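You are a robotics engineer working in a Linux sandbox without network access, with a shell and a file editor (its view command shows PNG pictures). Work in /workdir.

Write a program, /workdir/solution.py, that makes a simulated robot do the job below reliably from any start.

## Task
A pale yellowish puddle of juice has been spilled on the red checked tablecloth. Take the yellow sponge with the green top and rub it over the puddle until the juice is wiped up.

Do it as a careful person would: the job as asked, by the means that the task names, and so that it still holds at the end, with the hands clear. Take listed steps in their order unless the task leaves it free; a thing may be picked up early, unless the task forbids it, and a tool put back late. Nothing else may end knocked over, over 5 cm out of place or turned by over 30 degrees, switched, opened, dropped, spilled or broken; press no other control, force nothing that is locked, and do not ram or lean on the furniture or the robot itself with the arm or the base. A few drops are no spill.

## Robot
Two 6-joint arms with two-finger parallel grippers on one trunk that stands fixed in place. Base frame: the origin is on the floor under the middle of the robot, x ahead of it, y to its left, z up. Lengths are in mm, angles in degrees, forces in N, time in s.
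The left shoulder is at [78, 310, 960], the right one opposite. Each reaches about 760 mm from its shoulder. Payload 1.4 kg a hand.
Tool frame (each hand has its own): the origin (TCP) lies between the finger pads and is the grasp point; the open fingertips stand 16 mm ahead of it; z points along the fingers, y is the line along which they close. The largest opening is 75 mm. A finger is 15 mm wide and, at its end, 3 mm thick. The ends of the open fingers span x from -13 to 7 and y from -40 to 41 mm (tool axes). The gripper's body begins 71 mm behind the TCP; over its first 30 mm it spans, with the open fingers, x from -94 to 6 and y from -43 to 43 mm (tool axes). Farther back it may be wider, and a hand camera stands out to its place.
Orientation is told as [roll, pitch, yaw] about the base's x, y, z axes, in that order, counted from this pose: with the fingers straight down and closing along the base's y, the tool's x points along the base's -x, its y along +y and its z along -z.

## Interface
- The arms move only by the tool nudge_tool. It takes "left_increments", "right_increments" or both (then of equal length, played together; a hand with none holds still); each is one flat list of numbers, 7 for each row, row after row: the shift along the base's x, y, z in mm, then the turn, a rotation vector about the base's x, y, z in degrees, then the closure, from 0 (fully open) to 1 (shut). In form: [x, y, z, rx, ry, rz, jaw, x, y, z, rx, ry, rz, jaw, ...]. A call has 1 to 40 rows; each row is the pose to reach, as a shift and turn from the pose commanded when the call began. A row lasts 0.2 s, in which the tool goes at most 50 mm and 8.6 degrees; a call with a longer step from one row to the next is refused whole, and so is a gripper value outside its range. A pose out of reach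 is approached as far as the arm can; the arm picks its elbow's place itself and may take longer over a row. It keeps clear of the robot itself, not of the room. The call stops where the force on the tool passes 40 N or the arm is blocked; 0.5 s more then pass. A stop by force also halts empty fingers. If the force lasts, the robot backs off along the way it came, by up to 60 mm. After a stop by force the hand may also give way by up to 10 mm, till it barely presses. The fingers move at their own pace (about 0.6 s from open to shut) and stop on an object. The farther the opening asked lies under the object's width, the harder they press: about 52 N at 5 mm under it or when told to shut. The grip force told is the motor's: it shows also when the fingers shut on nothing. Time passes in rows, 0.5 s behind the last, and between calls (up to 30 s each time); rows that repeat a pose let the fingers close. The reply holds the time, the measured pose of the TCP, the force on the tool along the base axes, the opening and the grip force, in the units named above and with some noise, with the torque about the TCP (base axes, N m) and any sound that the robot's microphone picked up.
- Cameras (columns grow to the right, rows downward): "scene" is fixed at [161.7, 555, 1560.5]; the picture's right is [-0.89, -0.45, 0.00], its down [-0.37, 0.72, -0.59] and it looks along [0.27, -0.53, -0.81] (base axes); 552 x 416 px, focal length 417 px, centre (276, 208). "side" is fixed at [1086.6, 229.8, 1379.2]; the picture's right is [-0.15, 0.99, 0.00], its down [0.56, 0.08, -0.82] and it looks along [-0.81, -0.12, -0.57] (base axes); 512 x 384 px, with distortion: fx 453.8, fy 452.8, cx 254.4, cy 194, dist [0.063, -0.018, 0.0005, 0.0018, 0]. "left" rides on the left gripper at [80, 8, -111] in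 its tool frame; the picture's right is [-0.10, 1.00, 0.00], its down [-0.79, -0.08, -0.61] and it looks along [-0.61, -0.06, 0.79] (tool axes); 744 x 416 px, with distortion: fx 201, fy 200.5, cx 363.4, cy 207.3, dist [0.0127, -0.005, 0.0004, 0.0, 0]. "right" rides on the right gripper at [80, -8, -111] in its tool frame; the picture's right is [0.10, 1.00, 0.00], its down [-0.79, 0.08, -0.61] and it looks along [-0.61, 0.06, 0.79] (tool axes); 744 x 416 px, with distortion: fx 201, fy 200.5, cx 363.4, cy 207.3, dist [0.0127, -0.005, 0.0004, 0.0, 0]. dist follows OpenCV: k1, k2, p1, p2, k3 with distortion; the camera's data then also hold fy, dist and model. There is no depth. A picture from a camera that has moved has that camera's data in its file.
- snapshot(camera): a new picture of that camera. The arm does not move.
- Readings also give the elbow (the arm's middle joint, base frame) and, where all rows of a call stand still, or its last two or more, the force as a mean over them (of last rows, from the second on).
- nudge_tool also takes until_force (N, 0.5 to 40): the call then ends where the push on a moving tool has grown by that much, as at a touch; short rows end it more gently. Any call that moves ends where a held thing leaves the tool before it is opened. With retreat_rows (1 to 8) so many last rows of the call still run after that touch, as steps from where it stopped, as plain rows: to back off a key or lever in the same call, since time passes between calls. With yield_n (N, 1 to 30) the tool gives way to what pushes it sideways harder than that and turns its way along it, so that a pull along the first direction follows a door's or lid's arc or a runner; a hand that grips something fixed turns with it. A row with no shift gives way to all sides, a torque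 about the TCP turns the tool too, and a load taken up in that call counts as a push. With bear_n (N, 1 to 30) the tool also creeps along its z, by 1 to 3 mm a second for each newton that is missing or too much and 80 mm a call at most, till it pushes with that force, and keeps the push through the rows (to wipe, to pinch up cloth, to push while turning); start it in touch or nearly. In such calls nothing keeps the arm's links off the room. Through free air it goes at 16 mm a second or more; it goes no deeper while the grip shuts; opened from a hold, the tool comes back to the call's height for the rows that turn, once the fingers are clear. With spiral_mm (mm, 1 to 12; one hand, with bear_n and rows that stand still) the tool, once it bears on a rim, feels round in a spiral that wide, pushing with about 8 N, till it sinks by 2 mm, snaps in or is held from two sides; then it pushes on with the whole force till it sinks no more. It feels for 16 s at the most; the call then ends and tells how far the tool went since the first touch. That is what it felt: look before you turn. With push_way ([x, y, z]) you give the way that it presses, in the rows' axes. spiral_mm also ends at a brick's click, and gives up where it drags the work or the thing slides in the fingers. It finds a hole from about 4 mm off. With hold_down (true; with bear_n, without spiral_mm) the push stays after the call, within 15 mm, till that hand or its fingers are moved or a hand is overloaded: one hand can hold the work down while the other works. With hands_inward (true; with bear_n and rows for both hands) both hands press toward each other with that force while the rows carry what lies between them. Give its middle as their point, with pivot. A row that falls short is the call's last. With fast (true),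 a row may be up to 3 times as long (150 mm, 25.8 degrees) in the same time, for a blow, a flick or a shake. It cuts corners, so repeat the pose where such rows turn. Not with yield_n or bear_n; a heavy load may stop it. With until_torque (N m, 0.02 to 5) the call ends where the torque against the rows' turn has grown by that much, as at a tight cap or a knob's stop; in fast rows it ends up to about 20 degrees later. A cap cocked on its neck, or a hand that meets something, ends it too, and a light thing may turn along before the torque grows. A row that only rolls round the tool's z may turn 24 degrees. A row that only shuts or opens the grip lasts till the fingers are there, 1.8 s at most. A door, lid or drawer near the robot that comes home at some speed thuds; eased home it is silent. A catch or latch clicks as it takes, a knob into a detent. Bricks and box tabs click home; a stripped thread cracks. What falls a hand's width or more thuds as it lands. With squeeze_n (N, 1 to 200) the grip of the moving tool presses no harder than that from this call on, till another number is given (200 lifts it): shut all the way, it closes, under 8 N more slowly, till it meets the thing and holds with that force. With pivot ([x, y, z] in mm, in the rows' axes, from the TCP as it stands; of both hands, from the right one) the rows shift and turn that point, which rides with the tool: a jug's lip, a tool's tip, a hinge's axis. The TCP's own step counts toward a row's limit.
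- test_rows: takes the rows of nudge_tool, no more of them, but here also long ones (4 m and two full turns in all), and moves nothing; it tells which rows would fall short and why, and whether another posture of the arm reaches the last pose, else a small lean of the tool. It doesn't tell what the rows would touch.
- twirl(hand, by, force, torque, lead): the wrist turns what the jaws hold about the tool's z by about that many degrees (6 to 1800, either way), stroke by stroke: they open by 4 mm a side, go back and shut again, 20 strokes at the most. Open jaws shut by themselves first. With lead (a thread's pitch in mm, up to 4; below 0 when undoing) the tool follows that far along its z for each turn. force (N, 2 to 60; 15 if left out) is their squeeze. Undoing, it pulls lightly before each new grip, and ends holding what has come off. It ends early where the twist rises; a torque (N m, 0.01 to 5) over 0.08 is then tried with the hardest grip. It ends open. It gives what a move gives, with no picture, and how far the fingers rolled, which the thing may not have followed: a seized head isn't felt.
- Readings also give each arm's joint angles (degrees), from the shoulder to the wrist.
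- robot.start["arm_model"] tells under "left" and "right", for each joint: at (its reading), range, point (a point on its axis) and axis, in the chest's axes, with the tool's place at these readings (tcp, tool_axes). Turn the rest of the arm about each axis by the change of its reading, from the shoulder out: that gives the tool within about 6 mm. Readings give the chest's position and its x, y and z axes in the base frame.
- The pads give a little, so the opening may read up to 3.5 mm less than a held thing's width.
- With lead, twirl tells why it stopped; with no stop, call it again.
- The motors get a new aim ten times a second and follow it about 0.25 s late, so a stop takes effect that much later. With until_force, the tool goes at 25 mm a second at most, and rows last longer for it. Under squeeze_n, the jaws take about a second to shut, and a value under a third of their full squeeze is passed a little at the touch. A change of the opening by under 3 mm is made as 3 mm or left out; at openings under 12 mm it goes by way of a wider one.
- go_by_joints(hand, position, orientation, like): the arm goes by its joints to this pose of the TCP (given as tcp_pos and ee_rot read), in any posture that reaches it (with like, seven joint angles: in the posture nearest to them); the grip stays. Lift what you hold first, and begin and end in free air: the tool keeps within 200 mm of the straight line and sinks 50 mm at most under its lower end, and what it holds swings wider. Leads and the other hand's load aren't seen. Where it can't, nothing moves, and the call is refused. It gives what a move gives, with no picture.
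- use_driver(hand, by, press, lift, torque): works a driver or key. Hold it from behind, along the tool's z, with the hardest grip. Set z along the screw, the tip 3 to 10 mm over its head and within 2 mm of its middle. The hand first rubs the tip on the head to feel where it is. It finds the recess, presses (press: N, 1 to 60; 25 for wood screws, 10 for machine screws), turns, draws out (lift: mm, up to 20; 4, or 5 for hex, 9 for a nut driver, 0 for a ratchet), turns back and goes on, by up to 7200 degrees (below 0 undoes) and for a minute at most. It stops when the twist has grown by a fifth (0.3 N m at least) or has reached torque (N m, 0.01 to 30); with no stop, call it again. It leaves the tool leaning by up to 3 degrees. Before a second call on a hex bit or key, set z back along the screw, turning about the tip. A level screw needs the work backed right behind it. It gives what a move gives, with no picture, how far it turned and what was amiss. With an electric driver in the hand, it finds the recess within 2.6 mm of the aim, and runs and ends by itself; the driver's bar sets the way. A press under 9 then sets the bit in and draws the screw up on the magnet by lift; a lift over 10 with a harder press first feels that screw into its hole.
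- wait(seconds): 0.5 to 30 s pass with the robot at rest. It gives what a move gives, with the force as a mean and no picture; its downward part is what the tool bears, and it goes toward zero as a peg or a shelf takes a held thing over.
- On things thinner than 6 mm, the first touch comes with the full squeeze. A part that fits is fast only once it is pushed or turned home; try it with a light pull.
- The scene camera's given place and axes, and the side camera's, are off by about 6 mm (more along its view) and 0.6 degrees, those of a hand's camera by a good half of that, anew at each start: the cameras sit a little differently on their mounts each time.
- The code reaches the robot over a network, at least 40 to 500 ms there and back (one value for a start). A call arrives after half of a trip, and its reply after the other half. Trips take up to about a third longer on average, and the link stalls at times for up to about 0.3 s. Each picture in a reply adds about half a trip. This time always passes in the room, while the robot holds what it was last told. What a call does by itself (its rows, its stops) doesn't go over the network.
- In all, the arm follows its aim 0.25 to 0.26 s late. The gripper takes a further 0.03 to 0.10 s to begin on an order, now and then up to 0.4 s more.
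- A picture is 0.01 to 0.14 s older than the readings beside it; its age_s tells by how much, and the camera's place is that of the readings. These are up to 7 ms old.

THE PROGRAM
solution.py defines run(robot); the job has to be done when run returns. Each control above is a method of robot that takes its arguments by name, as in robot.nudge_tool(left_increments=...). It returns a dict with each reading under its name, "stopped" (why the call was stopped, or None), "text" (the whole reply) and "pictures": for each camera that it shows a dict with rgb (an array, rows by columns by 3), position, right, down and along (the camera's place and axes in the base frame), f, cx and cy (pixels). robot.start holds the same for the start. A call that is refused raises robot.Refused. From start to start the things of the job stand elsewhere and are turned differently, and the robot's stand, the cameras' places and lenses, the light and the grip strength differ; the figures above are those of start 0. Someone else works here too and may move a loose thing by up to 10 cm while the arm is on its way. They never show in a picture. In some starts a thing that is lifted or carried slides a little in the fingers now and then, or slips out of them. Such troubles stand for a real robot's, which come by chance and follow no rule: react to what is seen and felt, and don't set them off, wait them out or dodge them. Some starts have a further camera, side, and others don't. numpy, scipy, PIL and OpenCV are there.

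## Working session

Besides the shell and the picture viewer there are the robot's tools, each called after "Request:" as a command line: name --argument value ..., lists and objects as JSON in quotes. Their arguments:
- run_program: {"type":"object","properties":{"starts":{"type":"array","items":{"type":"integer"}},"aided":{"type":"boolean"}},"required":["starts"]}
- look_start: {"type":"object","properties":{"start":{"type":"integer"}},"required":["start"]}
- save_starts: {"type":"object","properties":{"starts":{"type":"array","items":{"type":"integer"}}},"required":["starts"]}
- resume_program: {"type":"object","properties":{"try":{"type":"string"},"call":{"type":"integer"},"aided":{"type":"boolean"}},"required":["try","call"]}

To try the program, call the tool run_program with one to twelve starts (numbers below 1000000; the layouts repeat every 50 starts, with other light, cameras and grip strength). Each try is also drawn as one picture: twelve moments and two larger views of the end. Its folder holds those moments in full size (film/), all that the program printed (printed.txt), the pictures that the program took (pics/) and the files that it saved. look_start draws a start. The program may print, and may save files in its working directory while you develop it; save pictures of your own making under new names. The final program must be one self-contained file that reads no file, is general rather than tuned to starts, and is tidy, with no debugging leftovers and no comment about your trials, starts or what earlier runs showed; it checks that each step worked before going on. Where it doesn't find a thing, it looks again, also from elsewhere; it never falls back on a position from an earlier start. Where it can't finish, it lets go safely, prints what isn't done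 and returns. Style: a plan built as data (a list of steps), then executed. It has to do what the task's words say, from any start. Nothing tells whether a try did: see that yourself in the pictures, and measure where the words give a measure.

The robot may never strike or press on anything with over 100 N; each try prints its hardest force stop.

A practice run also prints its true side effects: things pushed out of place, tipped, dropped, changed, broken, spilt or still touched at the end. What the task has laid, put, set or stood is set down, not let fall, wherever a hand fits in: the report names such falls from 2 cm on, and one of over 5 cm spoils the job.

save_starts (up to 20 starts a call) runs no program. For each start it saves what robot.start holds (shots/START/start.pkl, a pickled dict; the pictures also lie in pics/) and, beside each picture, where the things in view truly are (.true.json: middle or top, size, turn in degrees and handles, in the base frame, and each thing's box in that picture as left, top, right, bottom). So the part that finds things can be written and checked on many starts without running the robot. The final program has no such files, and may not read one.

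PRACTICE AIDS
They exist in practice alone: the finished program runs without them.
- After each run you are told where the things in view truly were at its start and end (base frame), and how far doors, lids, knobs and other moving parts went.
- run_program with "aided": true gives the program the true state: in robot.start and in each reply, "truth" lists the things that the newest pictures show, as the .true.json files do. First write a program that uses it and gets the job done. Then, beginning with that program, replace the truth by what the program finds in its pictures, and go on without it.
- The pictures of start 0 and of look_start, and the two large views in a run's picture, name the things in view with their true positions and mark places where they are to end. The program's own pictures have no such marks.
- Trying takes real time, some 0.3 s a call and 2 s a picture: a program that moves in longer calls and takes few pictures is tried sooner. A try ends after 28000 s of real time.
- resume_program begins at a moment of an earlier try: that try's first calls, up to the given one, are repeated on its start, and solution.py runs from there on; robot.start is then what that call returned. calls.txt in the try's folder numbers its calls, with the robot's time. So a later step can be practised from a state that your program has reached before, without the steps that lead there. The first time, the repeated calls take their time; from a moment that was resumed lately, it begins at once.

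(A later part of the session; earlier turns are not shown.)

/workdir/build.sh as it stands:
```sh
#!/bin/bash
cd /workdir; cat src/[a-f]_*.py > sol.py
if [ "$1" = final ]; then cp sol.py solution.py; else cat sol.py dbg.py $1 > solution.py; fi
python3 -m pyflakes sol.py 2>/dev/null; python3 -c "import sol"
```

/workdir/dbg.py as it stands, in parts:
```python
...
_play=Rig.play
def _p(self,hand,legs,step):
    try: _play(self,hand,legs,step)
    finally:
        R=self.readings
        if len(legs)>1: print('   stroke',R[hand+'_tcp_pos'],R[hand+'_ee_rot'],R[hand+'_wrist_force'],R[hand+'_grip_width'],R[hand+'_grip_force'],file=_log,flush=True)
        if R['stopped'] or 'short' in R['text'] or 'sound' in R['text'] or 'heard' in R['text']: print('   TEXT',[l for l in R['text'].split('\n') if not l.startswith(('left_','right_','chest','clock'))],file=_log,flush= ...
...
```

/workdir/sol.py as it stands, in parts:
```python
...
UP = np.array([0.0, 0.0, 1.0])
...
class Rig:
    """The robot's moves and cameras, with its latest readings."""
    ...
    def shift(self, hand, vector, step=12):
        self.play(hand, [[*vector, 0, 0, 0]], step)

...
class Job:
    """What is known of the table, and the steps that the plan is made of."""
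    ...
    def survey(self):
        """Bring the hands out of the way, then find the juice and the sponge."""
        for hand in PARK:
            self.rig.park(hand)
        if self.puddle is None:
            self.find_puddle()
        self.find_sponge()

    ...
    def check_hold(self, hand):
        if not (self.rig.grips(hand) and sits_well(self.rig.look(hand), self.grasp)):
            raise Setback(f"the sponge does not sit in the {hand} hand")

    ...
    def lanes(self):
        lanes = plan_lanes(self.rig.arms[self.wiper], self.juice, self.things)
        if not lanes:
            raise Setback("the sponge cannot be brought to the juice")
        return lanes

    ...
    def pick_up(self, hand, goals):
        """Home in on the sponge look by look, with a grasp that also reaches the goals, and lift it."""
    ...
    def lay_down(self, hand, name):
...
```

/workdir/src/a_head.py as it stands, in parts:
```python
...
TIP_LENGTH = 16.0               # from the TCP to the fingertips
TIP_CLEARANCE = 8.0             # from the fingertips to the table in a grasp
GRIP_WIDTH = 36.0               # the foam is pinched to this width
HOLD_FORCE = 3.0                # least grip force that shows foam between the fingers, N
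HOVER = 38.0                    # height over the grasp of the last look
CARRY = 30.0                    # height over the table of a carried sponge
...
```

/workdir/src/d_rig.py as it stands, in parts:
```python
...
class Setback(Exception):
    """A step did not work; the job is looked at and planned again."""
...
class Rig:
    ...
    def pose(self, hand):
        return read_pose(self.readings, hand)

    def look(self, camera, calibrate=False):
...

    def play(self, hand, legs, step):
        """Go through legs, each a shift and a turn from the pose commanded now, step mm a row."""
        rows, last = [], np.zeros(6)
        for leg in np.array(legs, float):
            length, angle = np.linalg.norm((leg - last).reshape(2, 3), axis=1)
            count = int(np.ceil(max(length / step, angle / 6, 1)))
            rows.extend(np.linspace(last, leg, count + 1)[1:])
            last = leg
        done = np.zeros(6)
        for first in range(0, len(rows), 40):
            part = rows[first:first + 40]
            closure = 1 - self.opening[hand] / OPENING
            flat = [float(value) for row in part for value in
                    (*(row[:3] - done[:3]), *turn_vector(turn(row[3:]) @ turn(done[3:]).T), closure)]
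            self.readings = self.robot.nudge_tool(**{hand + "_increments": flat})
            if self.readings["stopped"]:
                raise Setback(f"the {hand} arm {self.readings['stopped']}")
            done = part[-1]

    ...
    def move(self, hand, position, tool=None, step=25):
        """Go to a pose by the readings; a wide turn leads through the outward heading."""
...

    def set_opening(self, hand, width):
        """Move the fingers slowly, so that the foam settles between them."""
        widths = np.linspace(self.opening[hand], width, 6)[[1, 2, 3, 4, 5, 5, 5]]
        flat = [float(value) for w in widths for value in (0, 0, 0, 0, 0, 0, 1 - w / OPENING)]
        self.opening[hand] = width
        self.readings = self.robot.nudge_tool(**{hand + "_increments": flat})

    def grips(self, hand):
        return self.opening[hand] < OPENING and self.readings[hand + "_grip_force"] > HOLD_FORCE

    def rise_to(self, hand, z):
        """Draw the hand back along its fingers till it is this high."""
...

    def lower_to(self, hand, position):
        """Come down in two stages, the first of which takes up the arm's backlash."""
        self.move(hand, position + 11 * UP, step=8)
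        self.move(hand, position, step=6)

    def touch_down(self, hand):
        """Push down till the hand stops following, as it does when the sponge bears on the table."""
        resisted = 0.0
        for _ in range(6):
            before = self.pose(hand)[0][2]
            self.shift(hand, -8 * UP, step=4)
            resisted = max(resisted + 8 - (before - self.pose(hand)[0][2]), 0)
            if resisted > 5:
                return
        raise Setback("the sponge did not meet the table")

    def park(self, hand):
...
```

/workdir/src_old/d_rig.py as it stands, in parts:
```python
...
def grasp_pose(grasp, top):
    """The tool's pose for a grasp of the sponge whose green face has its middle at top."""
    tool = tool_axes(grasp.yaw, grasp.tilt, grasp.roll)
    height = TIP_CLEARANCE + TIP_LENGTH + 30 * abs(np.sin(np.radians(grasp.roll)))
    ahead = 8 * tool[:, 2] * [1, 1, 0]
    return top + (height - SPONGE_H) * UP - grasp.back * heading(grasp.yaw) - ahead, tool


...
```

View /workdir/m.png

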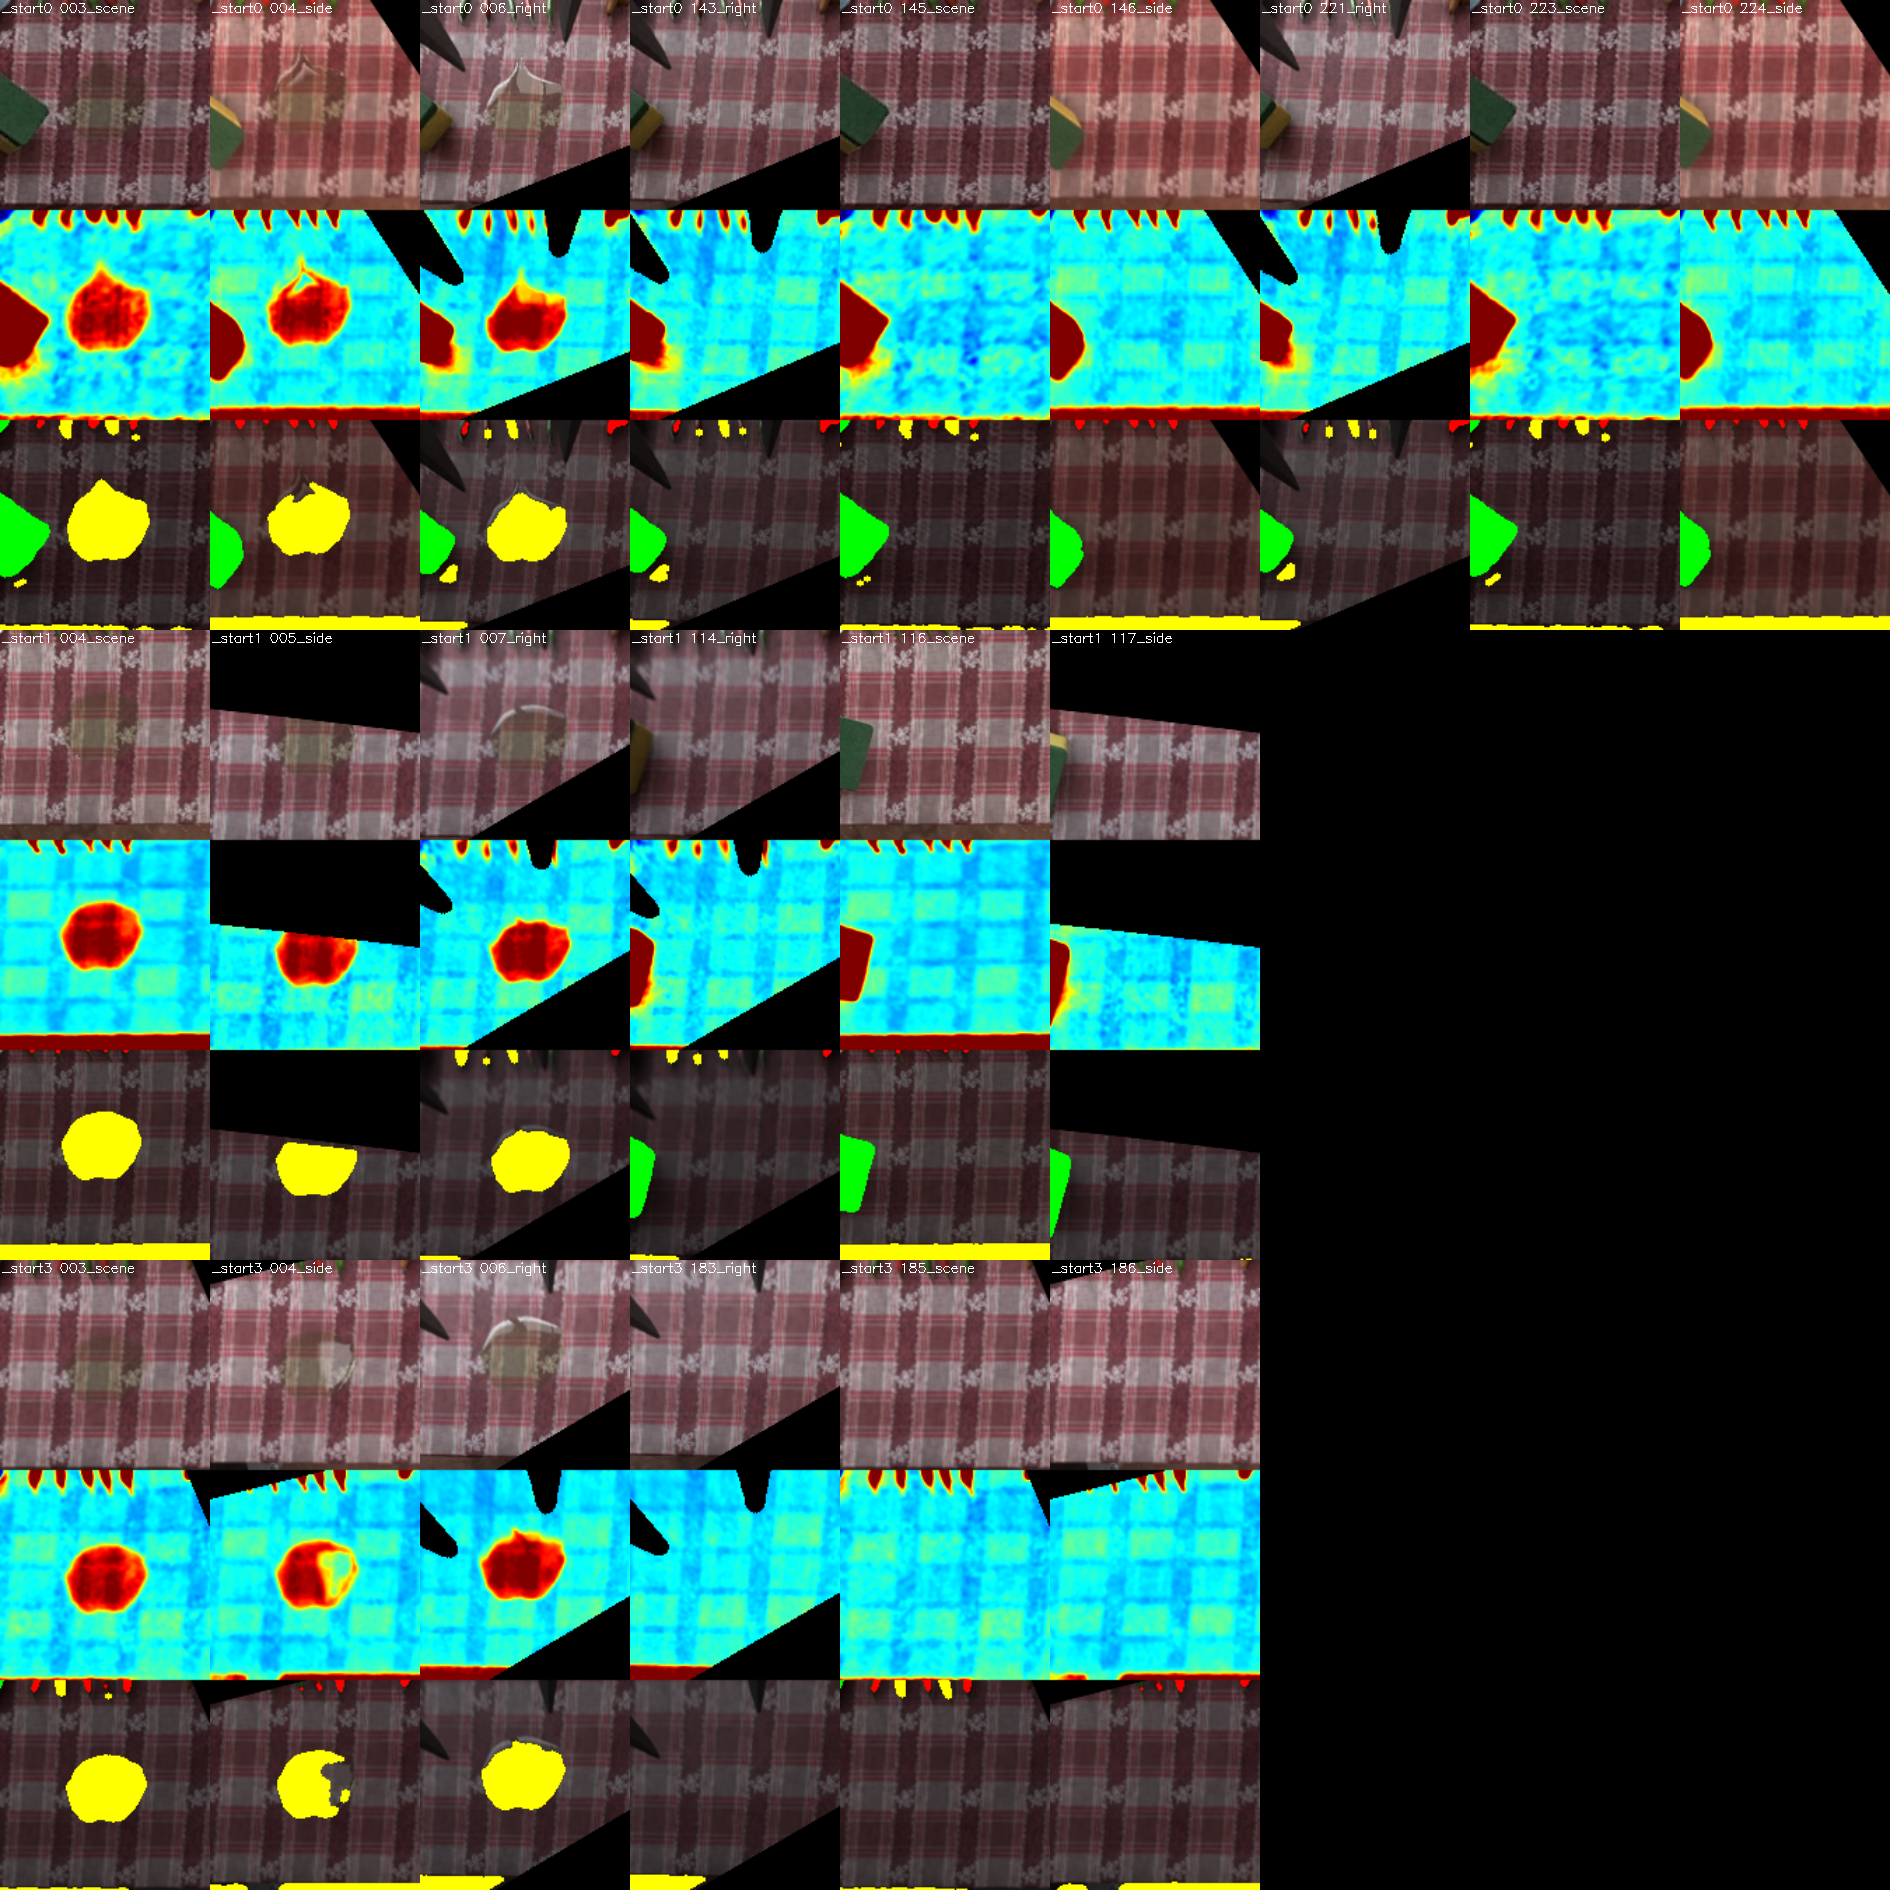

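```bash
cd /workdir && grep -v 'rise_to\|left' runs/008_start3/trace.txt | cut -c1-200 | sed -n 5,75p; grep -h -A1 'set_opening .* 36' runs/008_start*/trace.txt | grep set_op | cut -c1-140
```

```text
[11.8] find_sponge -> P(439,138,792.0,11)  
[18.0] move right [405.5, 131.4, 881.0] .. ->  @[406.5, 129.3, 889.6] [-0.1, -30.5, 11.4] F[-6.4, -11.1, -2.9] g75.1/0.1 
[18.0] measure_sponge right -> P(443,149,801.9,11)  
[20.9] move right [438.7, 147.9, 848.9] .. ->  @[434.9, 150.1, 848.6] [0.2, -34.7, 10.9] F[-7.4, -11.8, -1.1] g75.1/0.1 
[20.9] measure_sponge right -> P(443,148,801.8,10)  
[22.4] move right [438.5, 147.3, 831.8] .. ->  @[439.5, 148.7, 834.7] [0.1, -35.4, 10.3] F[1.8, 4.5, 1.3] g75.1/0.0 
[22.4] measure_sponge right -> P(442,149,801.9,10)  
[24.3] move right [437.9, 148.0, 804.9] ->  @[439.2, 149.4, 807.0] [0.2, -35.5, 10.2] F[-1.8, -0.4, 4.1] g75.1/0.0 
[25.5] move right [437.9, 148.0, 793.9] ->  @[437.6, 147.3, 792.3] [0.1, -35.4, 10.3] F[-4.4, -5.8, 2.0] g75.1/0.1 
[27.9] set_opening right 36.0 ->  @[438.4, 148.4, 793.3] [0.2, -35.9, 10.3] F[0.4, 1.1, 1.0] g37.7/8.5 
[27.9] check_hold right ->  @[438.4, 148.4, 793.3] [0.2, -35.9, 10.3] F[0.4, 1.1, 1.0] g37.7/8.5 [1.   0.85] Grasp(tilt=35, roll=0, back=0) 
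[29.6] shift right [0.0, 0.0, 45.0] ->  @[436.6, 145.1, 824.9] [-0.8, -34.9, 10.9] F[-2.3, -4.1, -3.1] g37.7/8.7 
[29.6] check_hold right ->  @[436.6, 145.1, 824.9] [-0.8, -34.9, 10.9] F[-2.3, -4.1, -3.1] g37.7/8.7 [1.  0.8] Grasp(tilt=35, roll=0, back=0) 
[29.6] pick_up right [P(439,138,792.0,11)] ->   (1.7s)
[32.8] move right [496.2, -18.5, 814.0] .. ->  @[496.4, -15.0, 819.9] [0.2, -34.9, 12.2] F[3.0, 2.4, -0.6] g37.7/8.5 
[32.8] check_hold right ->  @[496.4, -15.0, 819.9] [0.2, -34.9, 12.2] F[3.0, 2.4, -0.6] g37.7/8.5 [1.  0.8] Grasp(tilt=35, roll=0, back=0) 
[34.3] move right [496.2, -18.5, 798.0] ->  @[499.3, -15.2, 812.7] [1.1, -36.6, 11.7] F[0.6, 0.9, 1.3] g37.7/8.3 
[35.9] move right [496.2, -18.5, 787.0] ->  @[498.2, -17.8, 791.3] [1.3, -36.9, 11.6] F[-1.6, 0.0, 3.2] g37.7/8.9 
[37.0] shift right [-0.0, -0.0, -8.0] ->  @[499.1, -17.3, 788.4] [1.5, -37.3, 11.5] F[-1.8, 0.6, 5.7] g37.7/9.1 
[37.0] touch_down right ->  @[499.1, -17.3, 788.4] [1.5, -37.3, 11.5] F[-1.8, 0.6, 5.7] g37.7/9.1 
[38.0] shift right [-0.0, -0.0, -5.0] ->  @[499.7, -17.0, 786.9] [1.5, -37.4, 11.5] F[-2.7, -1.1, 6.9] g37.7/9.4 
   stroke [536.3, -138.3, 784.4] [7.6, -40.2, 11.4] [2.8, 7.4, 2.2] 37.4 8.3
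   stroke [496.8, -54.2, 785.4] [-4.4, -40.0, 11.6] [-2.2, -8.3, 4.8] 37.7 8.9
   stroke [501.5, -154.2, 783.8] [6.8, -40.8, 11.0] [3.1, 4.9, 2.1] 37.7 9.1
   stroke [459.4, -70.5, 785.5] [-6.6, -40.2, 11.9] [-0.3, -9.2, 5.7] 37.4 8.8
   stroke [478.9, -149.9, 784.2] [8.8, -40.4, 11.1] [1.2, 7.5, 2.9] 37.4 7.6
   stroke [475.9, -99.1, 787.6] [-15.3, -37.7, 14.3] [-2.9, -14.9, 9.7] 37.0 4.4
   stroke [491.1, -133.4, 783.5] [11.5, -35.1, 11.1] [-6.9, 6.0, 10.7] 37.0 6.3
   stroke [488.5, -106.2, 786.9] [-17.8, -30.4, 17.1] [-11.0, -17.6, 17.3] 36.3 1.6
[74.7] wipe -> EXC  
[78.8] set_opening right 75.0 ->  @[491.2, -118.6, 793.8] [-21.8, -30.0, 18.0] F[-5.9, -14.3, 19.0] g73.3/0.0 
[80.8] shift right [-35.4, 13.4, 66.2] ->  @[459.9, -12.8, 828.7] [0.0, -36.3, 11.9] F[2.9, 3.0, -1.3] g75.1/0.1 
[82.0] shift right [-11.7, -2.5, 31.3] ->  @[447.6, -14.0, 859.5] [0.4, -36.1, 12.0] F[3.4, 1.6, -2.2] g75.1/0.2 
[82.0] let_go ->   
[85.3] move right [300.0, -400.0, 960.0] .. ->  @[295.8, -397.4, 964.3] [0.8, -0.1, -0.1] F[-4.8, 3.4, -2.4] g75.1/0.1 
[85.3] find_sponge -> P(469,-39,792.0,8)  
[90.5] move right [430.3, -44.6, 878.1] .. ->  @[428.5, -48.5, 879.1] [0.0, -34.3, 7.9] F[-5.4, -5.3, -0.5] g75.1/0.2 
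[90.5] measure_sponge right -> P(478,-31,798.7,7)  
[93.1] move right [473.5, -31.6, 845.7] .. ->  @[471.9, -28.5, 846.2] [-0.2, -35.3, 7.4] F[-4.6, -3.5, 0.0] g75.1/0.0 
[93.1] measure_sponge right -> P(477,-32,799.3,7)  
[94.6] move right [472.1, -32.1, 829.3] .. ->  @[477.8, -29.1, 835.2] [0.4, -36.0, 6.5] F[1.3, 1.6, 1.0] g75.1/0.0 
[94.6] measure_sponge right -> P(476,-31,799.3,6)  
[96.7] move right [471.7, -31.9, 802.3] ->  @[472.1, -33.1, 802.0] [0.3, -35.8, 6.6] F[-0.9, 1.0, 3.9] g75.1/0.0 
[97.8] move right [471.7, -31.9, 791.3] ->  @[471.7, -32.0, 790.3] [0.3, -35.7, 6.6] F[0.5, 0.0, 1.2] g75.1/0.0 
[99.6] set_opening right 36.0 ->  @[473.1, -31.7, 791.0] [0.6, -35.9, 6.1] F[-0.6, 0.0, 2.5] g35.9/9.5 
[99.6] check_hold right ->  @[473.1, -31.7, 791.0] [0.6, -35.9, 6.1] F[-0.6, 0.0, 2.5] g35.9/9.5 [1.   0.88] Grasp(tilt=35, roll=0, back=0) 
[101.2] shift right [0.0, 0.0, 45.0] ->  @[469.6, -34.0, 826.5] [-0.1, -35.0, 6.6] F[0.9, -0.7, -1.9] g35.9/8.5 
[101.2] check_hold right ->  @[469.6, -34.0, 826.5] [-0.1, -35.0, 6.6] F[0.9, -0.7, -1.9] g35.9/8.5 [1.   0.77] Grasp(tilt=35, roll=0, back=0) 
[101.2] pick_up right [P(442,149,801.9,10)] ->   
[102.7] move right [496.2, -18.5, 814.0] .. ->  @[496.3, -15.8, 824.4] [0.6, -36.1, 11.9] F[-6.1, -4.5, 0.1] g35.9/8.8 
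[102.7] check_hold right ->  @[496.3, -15.8, 824.4] [0.6, -36.1, 11.9] F[-6.1, -4.5, 0.1] g35.9/8.8 [1.   0.77] Grasp(tilt=35, roll=0, back=0) 
[104.3] move right [496.2, -18.5, 798.0] ->  @[499.4, -16.1, 803.6] [0.8, -36.6, 11.8] F[-0.5, 1.0, 1.4] g35.9/8.5 
[105.5] move right [496.2, -18.5, 787.0] ->  @[499.2, -16.9, 792.8] [1.1, -37.3, 11.6] F[-2.2, -1.3, 3.6] g35.9/9.0 
[106.6] shift right [-0.0, -0.0, -8.0] ->  @[500.2, -16.5, 789.7] [1.3, -37.6, 11.6] F[-1.8, -1.3, 5.9] g35.9/9.4 
[107.6] shift right [-0.0, -0.0, -8.0] ->  @[500.9, -16.3, 787.6] [1.3, -37.7, 11.6] F[-4.1, -2.4, 8.5] g36.3/10.0 
[107.6] touch_down right ->  @[500.9, -16.3, 787.6] [1.3, -37.7, 11.6] F[-4.1, -2.4, 8.5] g36.3/10.0 
[108.7] shift right [-0.0, -0.0, -5.0] ->  @[500.9, -16.1, 786.9] [1.3, -37.8, 11.6] F[-4.0, -2.0, 9.9] g36.3/11.2 
   stroke [537.4, -126.4, 784.1] [9.4, -41.4, 11.6] [-1.7, 7.0, 4.6] 37.0 7.8
   stroke [503.3, -58.7, 785.8] [-6.5, -41.4, 11.7] [1.5, -5.7, 5.6] 37.4 8.9
   stroke [505.4, -143.0, 783.8] [8.3, -42.3, 11.3] [0.1, 6.1, 3.9] 37.0 7.8
   stroke [468.7, -75.8, 786.0] [-8.9, -42.1, 12.0] [0.1, -12.1, 9.3] 36.6 6.4
   stroke [484.6, -143.5, 783.8] [9.7, -42.1, 11.2] [0.9, 7.7, 4.1] 37.0 7.9
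   stroke [480.8, -107.2, 787.5] [-18.1, -38.3, 15.2] [-3.2, -16.3, 13.5] 36.3 3.0
[136.1] wipe -> EXC  
[139.2] move right [481.1, -106.6, 798.0] ->  @[477.1, -88.5, 787.8] [-13.7, -38.5, 14.0] F[-0.1, -11.0, 6.3] g36.6/6.1 
[140.6] move right [481.1, -106.6, 787.0] ->  @[477.4, -87.8, 786.4] [-10.1, -38.4, 13.4] F[0.6, -3.9, 8.1] g36.6/6.8 
[141.7] shift right [-0.0, -0.0, -8.0] ->  @[477.3, -87.8, 785.9] [-10.1, -38.6, 13.5] F[0.5, -4.5, 11.7] g36.6/6.3 
[141.7] touch_down right ->  @[477.3, -87.8, 785.9] [-10.1, -38.6, 13.5] F[0.5, -4.5, 11.7] g36.6/6.3 
[143.7] set_opening right 75.0 ->  @[479.6, -103.3, 789.6] [-13.0, -38.1, 14.2] F[-1.9, -10.9, 14.7] g73.3/0.1 
[145.9] shift right [-46.1, 5.1, 70.4] ->  @[413.8, -46.8, 828.3] [0.5, -36.0, 12.0] F[5.5, 4.8, -2.5] g74.7/0.1 
[147.2] shift right [-11.8, -2.7, 31.7] ->  @[401.5, -48.8, 859.9] [0.8, -35.8, 12.1] F[2.7, 1.9, -1.1] g74.7/0.0 
[26.0] set_opening right 36.0 ->  @[522.9, 4.2, 786.5] [-0.2, -20.8, 53.4] F[0.3, 0.5, -0.1] g38.2/7.1 
[61.1] set_opening right 36.0 ->  @[526.8, 2.6, 783.0] [-0.1, -22.0, 54.9] F[1.0, 1.0, 2.2] g42.5/6.7 
[89.7] set_opening right 36.0 ->  @[525.8, 5.4, 790.1] [0.8, -20.4, 55.1] F[-0.4, -1.1, -0.6] g50.5/4.2 
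[120.2] set_opening right 36.0 ->  @[526.9, 9.3, 783.7] [0.0, -20.4, 55.6] F[-1.3, -1.1, 2.5] g37.2/9.4 
[223.9] set_opening right 36.0 ->  @[521.3, 3.6, 783.0] [0.1, -20.3, 52.7] F[2.1, 1.7, 1.5] g36.5/8.9 
[260.6] set_opening right 36.0 ->  @[484.1, -28.5, 784.4] [0.2, -21.0, 15.0] F[-0.7, 0.3, 2.2] g34.2/9.5 
[325.3] set_opening right 36.0 ->  @[521.6, 7.7, 780.1] [-0.3, -20.4, 52.1] F[-1.2, -0.8, 2.7] g34.5/11.1 
[389.3] set_opening right 36.0 ->  @[526.3, 9.0, 789.0] [-0.1, -20.8, 53.1] F[-0.3, -0.3, 1.4] g35.2/8.0 
[448.8] set_opening right 36.0 ->  @[520.9, 3.9, 783.7] [-0.2, -20.7, 53.4] F[-3.0, -2.0, 1.6] g28.8/13.6 
[478.8] set_opening right 36.0 ->  @[526.1, 8.2, 784.0] [-0.1, -20.7, 53.1] F[1.9, 0.5, 0.7] g38.5/7.9 
[34.1] set_opening left 36.0 ->  @[407.0, 222.2, 786.2] [0.1, -10.0, -47.5] F[0.1, -0.6, 2.4] g35.0/10.3 
[64.4] set_opening right 36.0 ->  @[463.8, 66.3, 778.4] [-0.2, -25.1, -17.4] F[-1.3, -1.2, 0.6] g42.2/8.2 
[95.2] set_opening right 36.0 ->  @[462.3, 66.8, 788.1] [0.4, -24.9, -16.8] F[-0.2, 0.1, 1.9] g35.4/9.0 
[191.3] set_opening left 36.0 ->  @[457.5, 60.8, 787.7] [0.5, -10.3, -14.0] F[-1.4, 0.4, 2.4] g42.5/7.9 
[221.6] set_opening left 36.0 ->  @[443.0, 53.1, 785.7] [0.6, -9.8, -17.9] F[0.1, -0.4, 0.2] g35.7/10.5 
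[27.9] set_opening right 36.0 ->  @[438.4, 148.4, 793.3] [0.2, -35.9, 10.3] F[0.4, 1.1, 1.0] g37.7/8.5 
[99.6] set_opening right 36.0 ->  @[473.1, -31.7, 791.0] [0.6, -35.9, 6.1] F[-0.6, 0.0, 2.5] g35.9/9.5 
[164.0] set_opening right 36.0 ->  @[451.9, -54.3, 791.1] [0.9, -35.7, -10.4] F[0.0, -0.4, 0.9] g37.4/8.7 
[227.6] set_opening right 36.0 ->  @[449.1, -37.9, 791.8] [0.6, -35.8, -10.4] F[-0.3, 0.3, 1.1] g35.1/9.6 
```

```bash
cd /workdir && cat > e6.py <<'E'

def run(robot):
    job=Job(robot); rig=job.rig; job.survey(); h='right'
    def st(tag): r=rig.readings; print(tag,r['clock'],r[h+'_tcp_pos'],r[h+'_ee_rot'],'F',r[h+'_wrist_force'],'g',r[h+'_grip_width'],r[h+'_grip_force'],r['stopped'] or '')
    class Stop(Exception): pass
    so=Rig.set_opening
    def stop(*a): raise Stop
    Rig.set_opening=stop
    try: job.pick_up(h,job.lanes()[0])
    except Stop: pass
    def rows(ws,**k):
        rig.readings=robot.nudge_tool(right_increments=[float(v) for w in ws for v in (0,0,0,0,0,0,1-w/75)],**k)
    def series(tag,n=5):
        out=[(rig.readings['clock'],rig.readings[h+'_grip_width'],rig.readings[h+'_grip_force'])]
        for _ in range(n):
            rig.readings=r=robot.wait(seconds=0.5); out.append((r[h+'_grip_width'],r[h+'_grip_force']))
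        print(tag,out)
    for k in range(3):
        rows(np.linspace(75,36,6)[[1,2,3,4,5,5,5]]); series('ramp'); rows([75,75])
    for k in range(3):
        rows([36]); series('step'); rows([75,75])
    for k in range(3):
        rows([0,0],squeeze_n=8); series('sq8'); rows([75,75],squeeze_n=200)
    for k in range(2):
        rows([25,25],squeeze_n=8); series('sq8-25'); rows([75,75],squeeze_n=200)
    rig.shift(h,70*UP); rows([36]); series('empty')
E
./build.sh e6.py
```

```text
(no output)
```

Request:
run_program --starts '[0,15]'

```text
start 0: the program ran to its end; ended at 137 s after 101 calls; force stops 0; side effects: sponge was laid on the spill, not wiped over it; picture: runs/009_start0/film.png
truly, at the start (base frame, mm): sponge middle [524.0, 10.0, 776.0]; chilli middle [708.0, -185.0, 763.0], turned -89.0 degrees; turmeric root middle [709.0, -284.0, 768.0], turned -90.0 degrees; turmeric root middle [698.0, -331.0, 768.0], turned -90.0 degrees; chilli middle [709.0, -151.0, 764.0], turned -90.0 degrees; chilli middle [709.0, -123.0, 763.0], turned -95.0 degrees; white lid middle [705.0, -435.0, 875.0], turned -90.0 degrees; lemon wedge middle [721.0, 531.0, 770.0], turned -85.0 degrees; candle middle [690.0, 315.0, 782.0], turned -90.0 degrees; chilli middle [708.0, -84.0, 763.0], turned -93.0 degrees; lemon wedge middle [722.0, 577.0, 770.0], turned -98.0 degrees; empty jar middle [705.0, -435.0, 819.0], turned -90.0 degrees; chilli middle [709.0, -53.0, 764.0], turned -90.0 degrees; steel plate middle [740.0, 555.0, 770.0], turned -90.0 degrees; lemon wedge middle [752.0, 531.0, 771.0], turned -88.0 degrees; lemon wedge middle [753.0, 580.0, 771.0], turned -91.0 degrees
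truly, at the end (base frame, mm): sponge middle [529.0, 13.0, 776.0]; turmeric slice middle [697.0, 36.0, 767.0], turned 50.0 degrees; turmeric slice middle [702.0, 70.0, 768.0], turned 120.0 degrees; chilli middle [709.0, -53.0, 764.0], turned -90.0 degrees; blue saucer middle [715.0, 45.0, 769.0], turned -90.0 degrees; turmeric slice middle [719.0, 53.0, 773.0], turned -170.0 degrees; turmeric slice middle [718.0, 50.0, 768.0], turned -90.0 degrees; turmeric slice middle [726.0, 28.0, 769.0], turned -20.0 degrees; chilli middle [708.0, -84.0, 763.0], turned -93.0 degrees; chilli middle [709.0, -123.0, 763.0], turned -95.0 degrees; ginger slice middle [699.0, 169.0, 768.0], turned -20.0 degrees; chilli middle [709.0, -151.0, 764.0], turned -90.0 degrees; ginger slice middle [727.0, 159.0, 767.0], turned 50.0 degrees; white saucer middle [715.0, 180.0, 769.0], turned -90.0 degrees; ginger slice middle [704.0, 197.0, 773.0], turned -170.0 degrees; ginger slice middle [702.0, 198.0, 768.0], turned -90.0 degrees
ramp [(25.4, 42.0, 7.3), (42.0, 7.2), (42.0, 7.0), (42.0, 7.6), (42.0, 7.1), (42.0, 7.6)]
ramp [(34.0, 36.0, 9.1), (36.0, 8.8), (36.0, 8.5), (36.0, 8.9), (36.0, 8.6), (36.0, 9.0)]
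ramp [(43.6, 35.8, 8.3), (35.8, 8.4), (35.8, 8.3), (35.8, 8.2), (35.8, 7.9), (35.8, 8.3)]
step [(51.5, 36.2, 8.3), (36.2, 7.4), (36.2, 7.5), (36.2, 7.4), (36.2, 6.8), (36.2, 7.2)]
step [(59.4, 36.0, 6.8), (36.0, 6.8), (36.0, 6.4), (36.0, 6.2), (36.0, 6.8), (36.0, 6.7)]
step [(67.6, 35.5, 5.9), (35.5, 5.7), (35.5, 6.0), (35.5, 5.6), (35.5, 5.1), (35.5, 5.5)]
sq8 [(78.1, 34.2, 5.1), (29.5, 5.7), (29.5, 5.6), (29.5, 5.7), (29.5, 5.7), (29.5, 6.0)]
sq8 [(89.2, 32.2, 5.1), (32.2, 5.0), (32.2, 4.5), (32.2, 5.1), (32.2, 5.1), (32.2, 5.5)]
sq8 [(99.9, 33.5, 4.6), (33.5, 4.3), (30.5, 5.4), (30.5, 5.1), (30.5, 5.7), (30.5, 5.3)]
sq8-25 [(111.3, 26.8, 5.1), (26.8, 5.2), (26.8, 5.3), (26.8, 5.0), (26.8, 5.1), (26.8, 5.0)]
sq8-25 [(121.8, 32.5, 4.7), (32.5, 4.5), (32.5, 4.9), (32.5, 4.7), (32.5, 4.8), (32.5, 5.0)]
empty [(131.5, 36.0, 0.0), (36.0, 0.1), (36.0, 0.0), (36.0, 0.0), (36.0, 0.0), (36.0, 0.1)]

start 15: the program ran to its end; ended at 140 s after 101 calls; force stops 0; side effects: sponge was laid on the spill, not wiped over it; picture: runs/009_start15/film.png
truly, at the start (base frame, mm): sponge middle [447.0, 61.0, 776.0]; chilli middle [658.0, -135.0, 763.0], turned -89.0 degrees; chilli middle [659.0, -101.0, 764.0], turned -90.0 degrees; turmeric root middle [659.0, -234.0, 768.0], turned -90.0 degrees; chilli middle [659.0, -73.0, 763.0], turned -95.0 degrees; turmeric root middle [648.0, -281.0, 768.0], turned -90.0 degrees; chilli middle [658.0, -34.0, 763.0], turned -93.0 degrees; white lid middle [655.0, -385.0, 875.0], turned -90.0 degrees; chilli middle [659.0, -3.0, 764.0], turned -90.0 degrees; empty jar middle [655.0, -385.0, 819.0], turned -90.0 degrees; turmeric slice middle [647.0, 86.0, 767.0], turned 50.0 degrees; turmeric slice middle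 [676.0, 78.0, 769.0], turned -20.0 degrees; blue saucer middle [665.0, 95.0, 769.0], turned -90.0 degrees; turmeric slice middle [669.0, 103.0, 773.0], turned -170.0 degrees; turmeric slice middle [668.0, 100.0, 768.0], turned -90.0 degrees; turmeric slice middle [652.0, 120.0, 768.0], turned 120.0 degrees
truly, at the end (base frame, mm): sponge middle [450.0, 65.0, 776.0]; turmeric slice middle [647.0, 86.0, 767.0], turned 50.0 degrees; turmeric slice middle [652.0, 120.0, 768.0], turned 120.0 degrees; chilli middle [659.0, -3.0, 764.0], turned -90.0 degrees; blue saucer middle [665.0, 95.0, 769.0], turned -90.0 degrees; turmeric slice middle [669.0, 103.0, 773.0], turned -170.0 degrees; turmeric slice middle [668.0, 100.0, 768.0], turned -90.0 degrees; turmeric slice middle [676.0, 78.0, 769.0], turned -20.0 degrees; chilli middle [658.0, -34.0, 763.0], turned -93.0 degrees; chilli middle [659.0, -73.0, 763.0], turned -95.0 degrees; ginger slice middle [649.0, 219.0, 768.0], turned -20.0 degrees; chilli middle [659.0, -101.0, 764.0], turned -90.0 degrees; white saucer middle [665.0, 230.0, 769.0], turned -90.0 degrees; ginger slice middle [654.0, 247.0, 773.0], turned -170.0 degrees; ginger slice middle [652.0, 248.0, 768.0], turned -90.0 degrees; chilli middle [658.0, -135.0, 763.0], turned -89.0 degrees
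ramp [(26.6, 50.5, 5.3), (50.5, 5.1), (50.5, 5.2), (50.5, 5.5), (50.5, 5.3), (50.5, 5.4)]
ramp [(36.1, 37.8, 8.7), (36.5, 8.9), (36.5, 9.1), (36.5, 9.1), (36.5, 8.5), (36.5, 8.9)]
ramp [(45.6, 37.0, 7.8), (37.0, 7.8), (37.0, 8.1), (37.0, 8.2), (37.0, 8.5), (37.0, 8.2)]
step [(54.5, 35.9, 8.6), (35.9, 7.8), (35.9, 8.0), (35.9, 7.7), (35.9, 7.7), (35.9, 8.3)]
step [(63.4, 35.6, 7.5), (35.6, 7.2), (35.6, 7.6), (35.6, 7.2), (35.6, 7.2), (35.6, 7.4)]
step [(71.7, 37.0, 7.0), (36.7, 7.0), (36.7, 6.5), (36.7, 6.6), (36.7, 7.1), (36.7, 7.1)]
sq8 [(82.0, 45.6, 4.9), (45.6, 4.4), (45.6, 4.3), (45.6, 5.3), (45.6, 4.9), (45.6, 4.6)]
sq8 [(92.2, 46.4, 5.4), (43.2, 5.3), (43.2, 5.4), (43.2, 5.1), (43.2, 5.3), (43.2, 5.2)]
sq8 [(102.4, 43.2, 5.2), (43.2, 4.7), (43.2, 5.4), (43.2, 5.5), (43.2, 4.7), (43.2, 5.1)]
sq8-25 [(112.7, 44.0, 5.2), (44.0, 5.0), (44.0, 4.5), (44.0, 5.2), (44.0, 5.4), (44.0, 4.7)]
sq8-25 [(123.8, 42.7, 4.9), (42.7, 4.6), (42.7, 4.8), (42.7, 4.5), (42.7, 4.7), (42.7, 4.9)]
empty [(134.1, 35.6, 0.0), (35.6, 0.1), (35.6, 0.1), (35.6, 0.0), (35.6, 0.1), (35.6, 0.1)]
```

```bash
cd /workdir && python3 - <<'E'
p='src/d_rig.py'; s=open(p).read()
old=s[s.index("    def set_opening"):s.index("    def grips")]
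new='''    def set_opening(self, hand, width):
        self.opening[hand] = width
        for _ in range(3):
            self.shift(hand, np.zeros(3))
            if abs(self.readings[hand + "_grip_width"] - width) < 3:
                return
        raise Setback(f"the {hand} fingers do not move to {width:.0f} mm")

'''
s=s.replace(old,new)
s=s.replace("def play(self, hand, legs, step):","def play(self, hand, legs, step, **options):").replace('''nudge_tool(**{hand + "_increments": flat})
            if''','''nudge_tool(**{hand + "_increments": flat}, **options)
            if''')
old=s[s.index("    def lower_to"):s.index("    def touch_down")]
new='''    def lower_to(self, hand, position):
        """Come down in stages, the first of which takes up the arm's backlash."""
        self.move(hand, position + 12 * UP, step=8)
        self.move(hand, position, step=6)
        for _ in range(2):
            excess = self.pose(hand)[0][2] - position[2]
            if excess > 2.5:
                self.shift(hand, -excess * UP, step=4)

'''
s=s.replace(old,new)
s=s.replace('''            if resisted > 5:
                return
''','''            if resisted > 5:
                self.shift(hand, (resisted - 2) * UP, step=4)
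                return
''')
open(p,'w').write(s)
p='src/a_head.py'; s=open(p).read()
s=s.replace("TIP_CLEARANCE = 8.0 ","TIP_CLEARANCE = 10.0").replace("HOVER = 38.0","HOVER = 42.0").replace("HOLD_FORCE = 3.0","HOLD_FORCE = 2.0")
open(p,'w').write(s)
p='dbg.py'; s=open(p).read()
s=s.replace("def _p(self,hand,legs,step):\n    try: _play(self,hand,legs,step)","def _p(self,hand,legs,step,**k):\n    try: _play(self,hand,legs,step,**k)")
open(p,'w').write(s)
E
cat > e7.py <<'E'

def run(robot):
    job=Job(robot); rig=job.rig; job.survey(); h='right'
    def st(tag): r=rig.readings; print(tag,r[h+'_tcp_pos'],r[h+'_ee_rot'],'F',r[h+'_wrist_force'],'g',r[h+'_grip_width'],r[h+'_grip_force'],r['stopped'] or '')
    lanes=job.lanes()
    job.pick_up(h,[*lanes[0],job.sponge]); st('picked')
    order=[None,1] if int(job.sponge.y)//100==1 else [1,None]
    for bear in order:
        position,tool=grasp_pose(job.grasp,lanes[0][0])
        rig.move(h,position+CARRY*UP,tool); rig.move(h,position+12*UP,step=8); st('above')
        opt=dict(bear_n=bear,push_way=[0,0,-1]) if bear else {}
        if bear: rig.play(h,[[0]*6]*8,12,**opt); print([l for l in rig.readings['text'].split('\n') if not l.startswith(('left','right','chest'))])
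        else: rig.move(h,position+3*UP,step=6); rig.touch_down(h)
        st(f'down {bear}')
        sent=rig.pose(h)[0]
        for count,lane in enumerate(lanes):
            points=[grasp_pose(job.grasp,p)[0] for p in lane[::-1 if count%2 else 1]]
            rig.play(h,[[*(p-sent)[:2],0,0,0,0] for p in points],step=12,**opt); sent=points[-1]; st(f' lane to {sent[:2].round()}')
        rig.look(h)
        rig.rise_to(h,rig.pose(h)[0][2]+CARRY); job.check_hold(h)
        rig.shift(h,[-40,-130,0],step=20); rig.look('scene'); rig.look('side')
    job.lay_down(h,'home')
E
./build.sh e7.py
```

```text
(no output)
```

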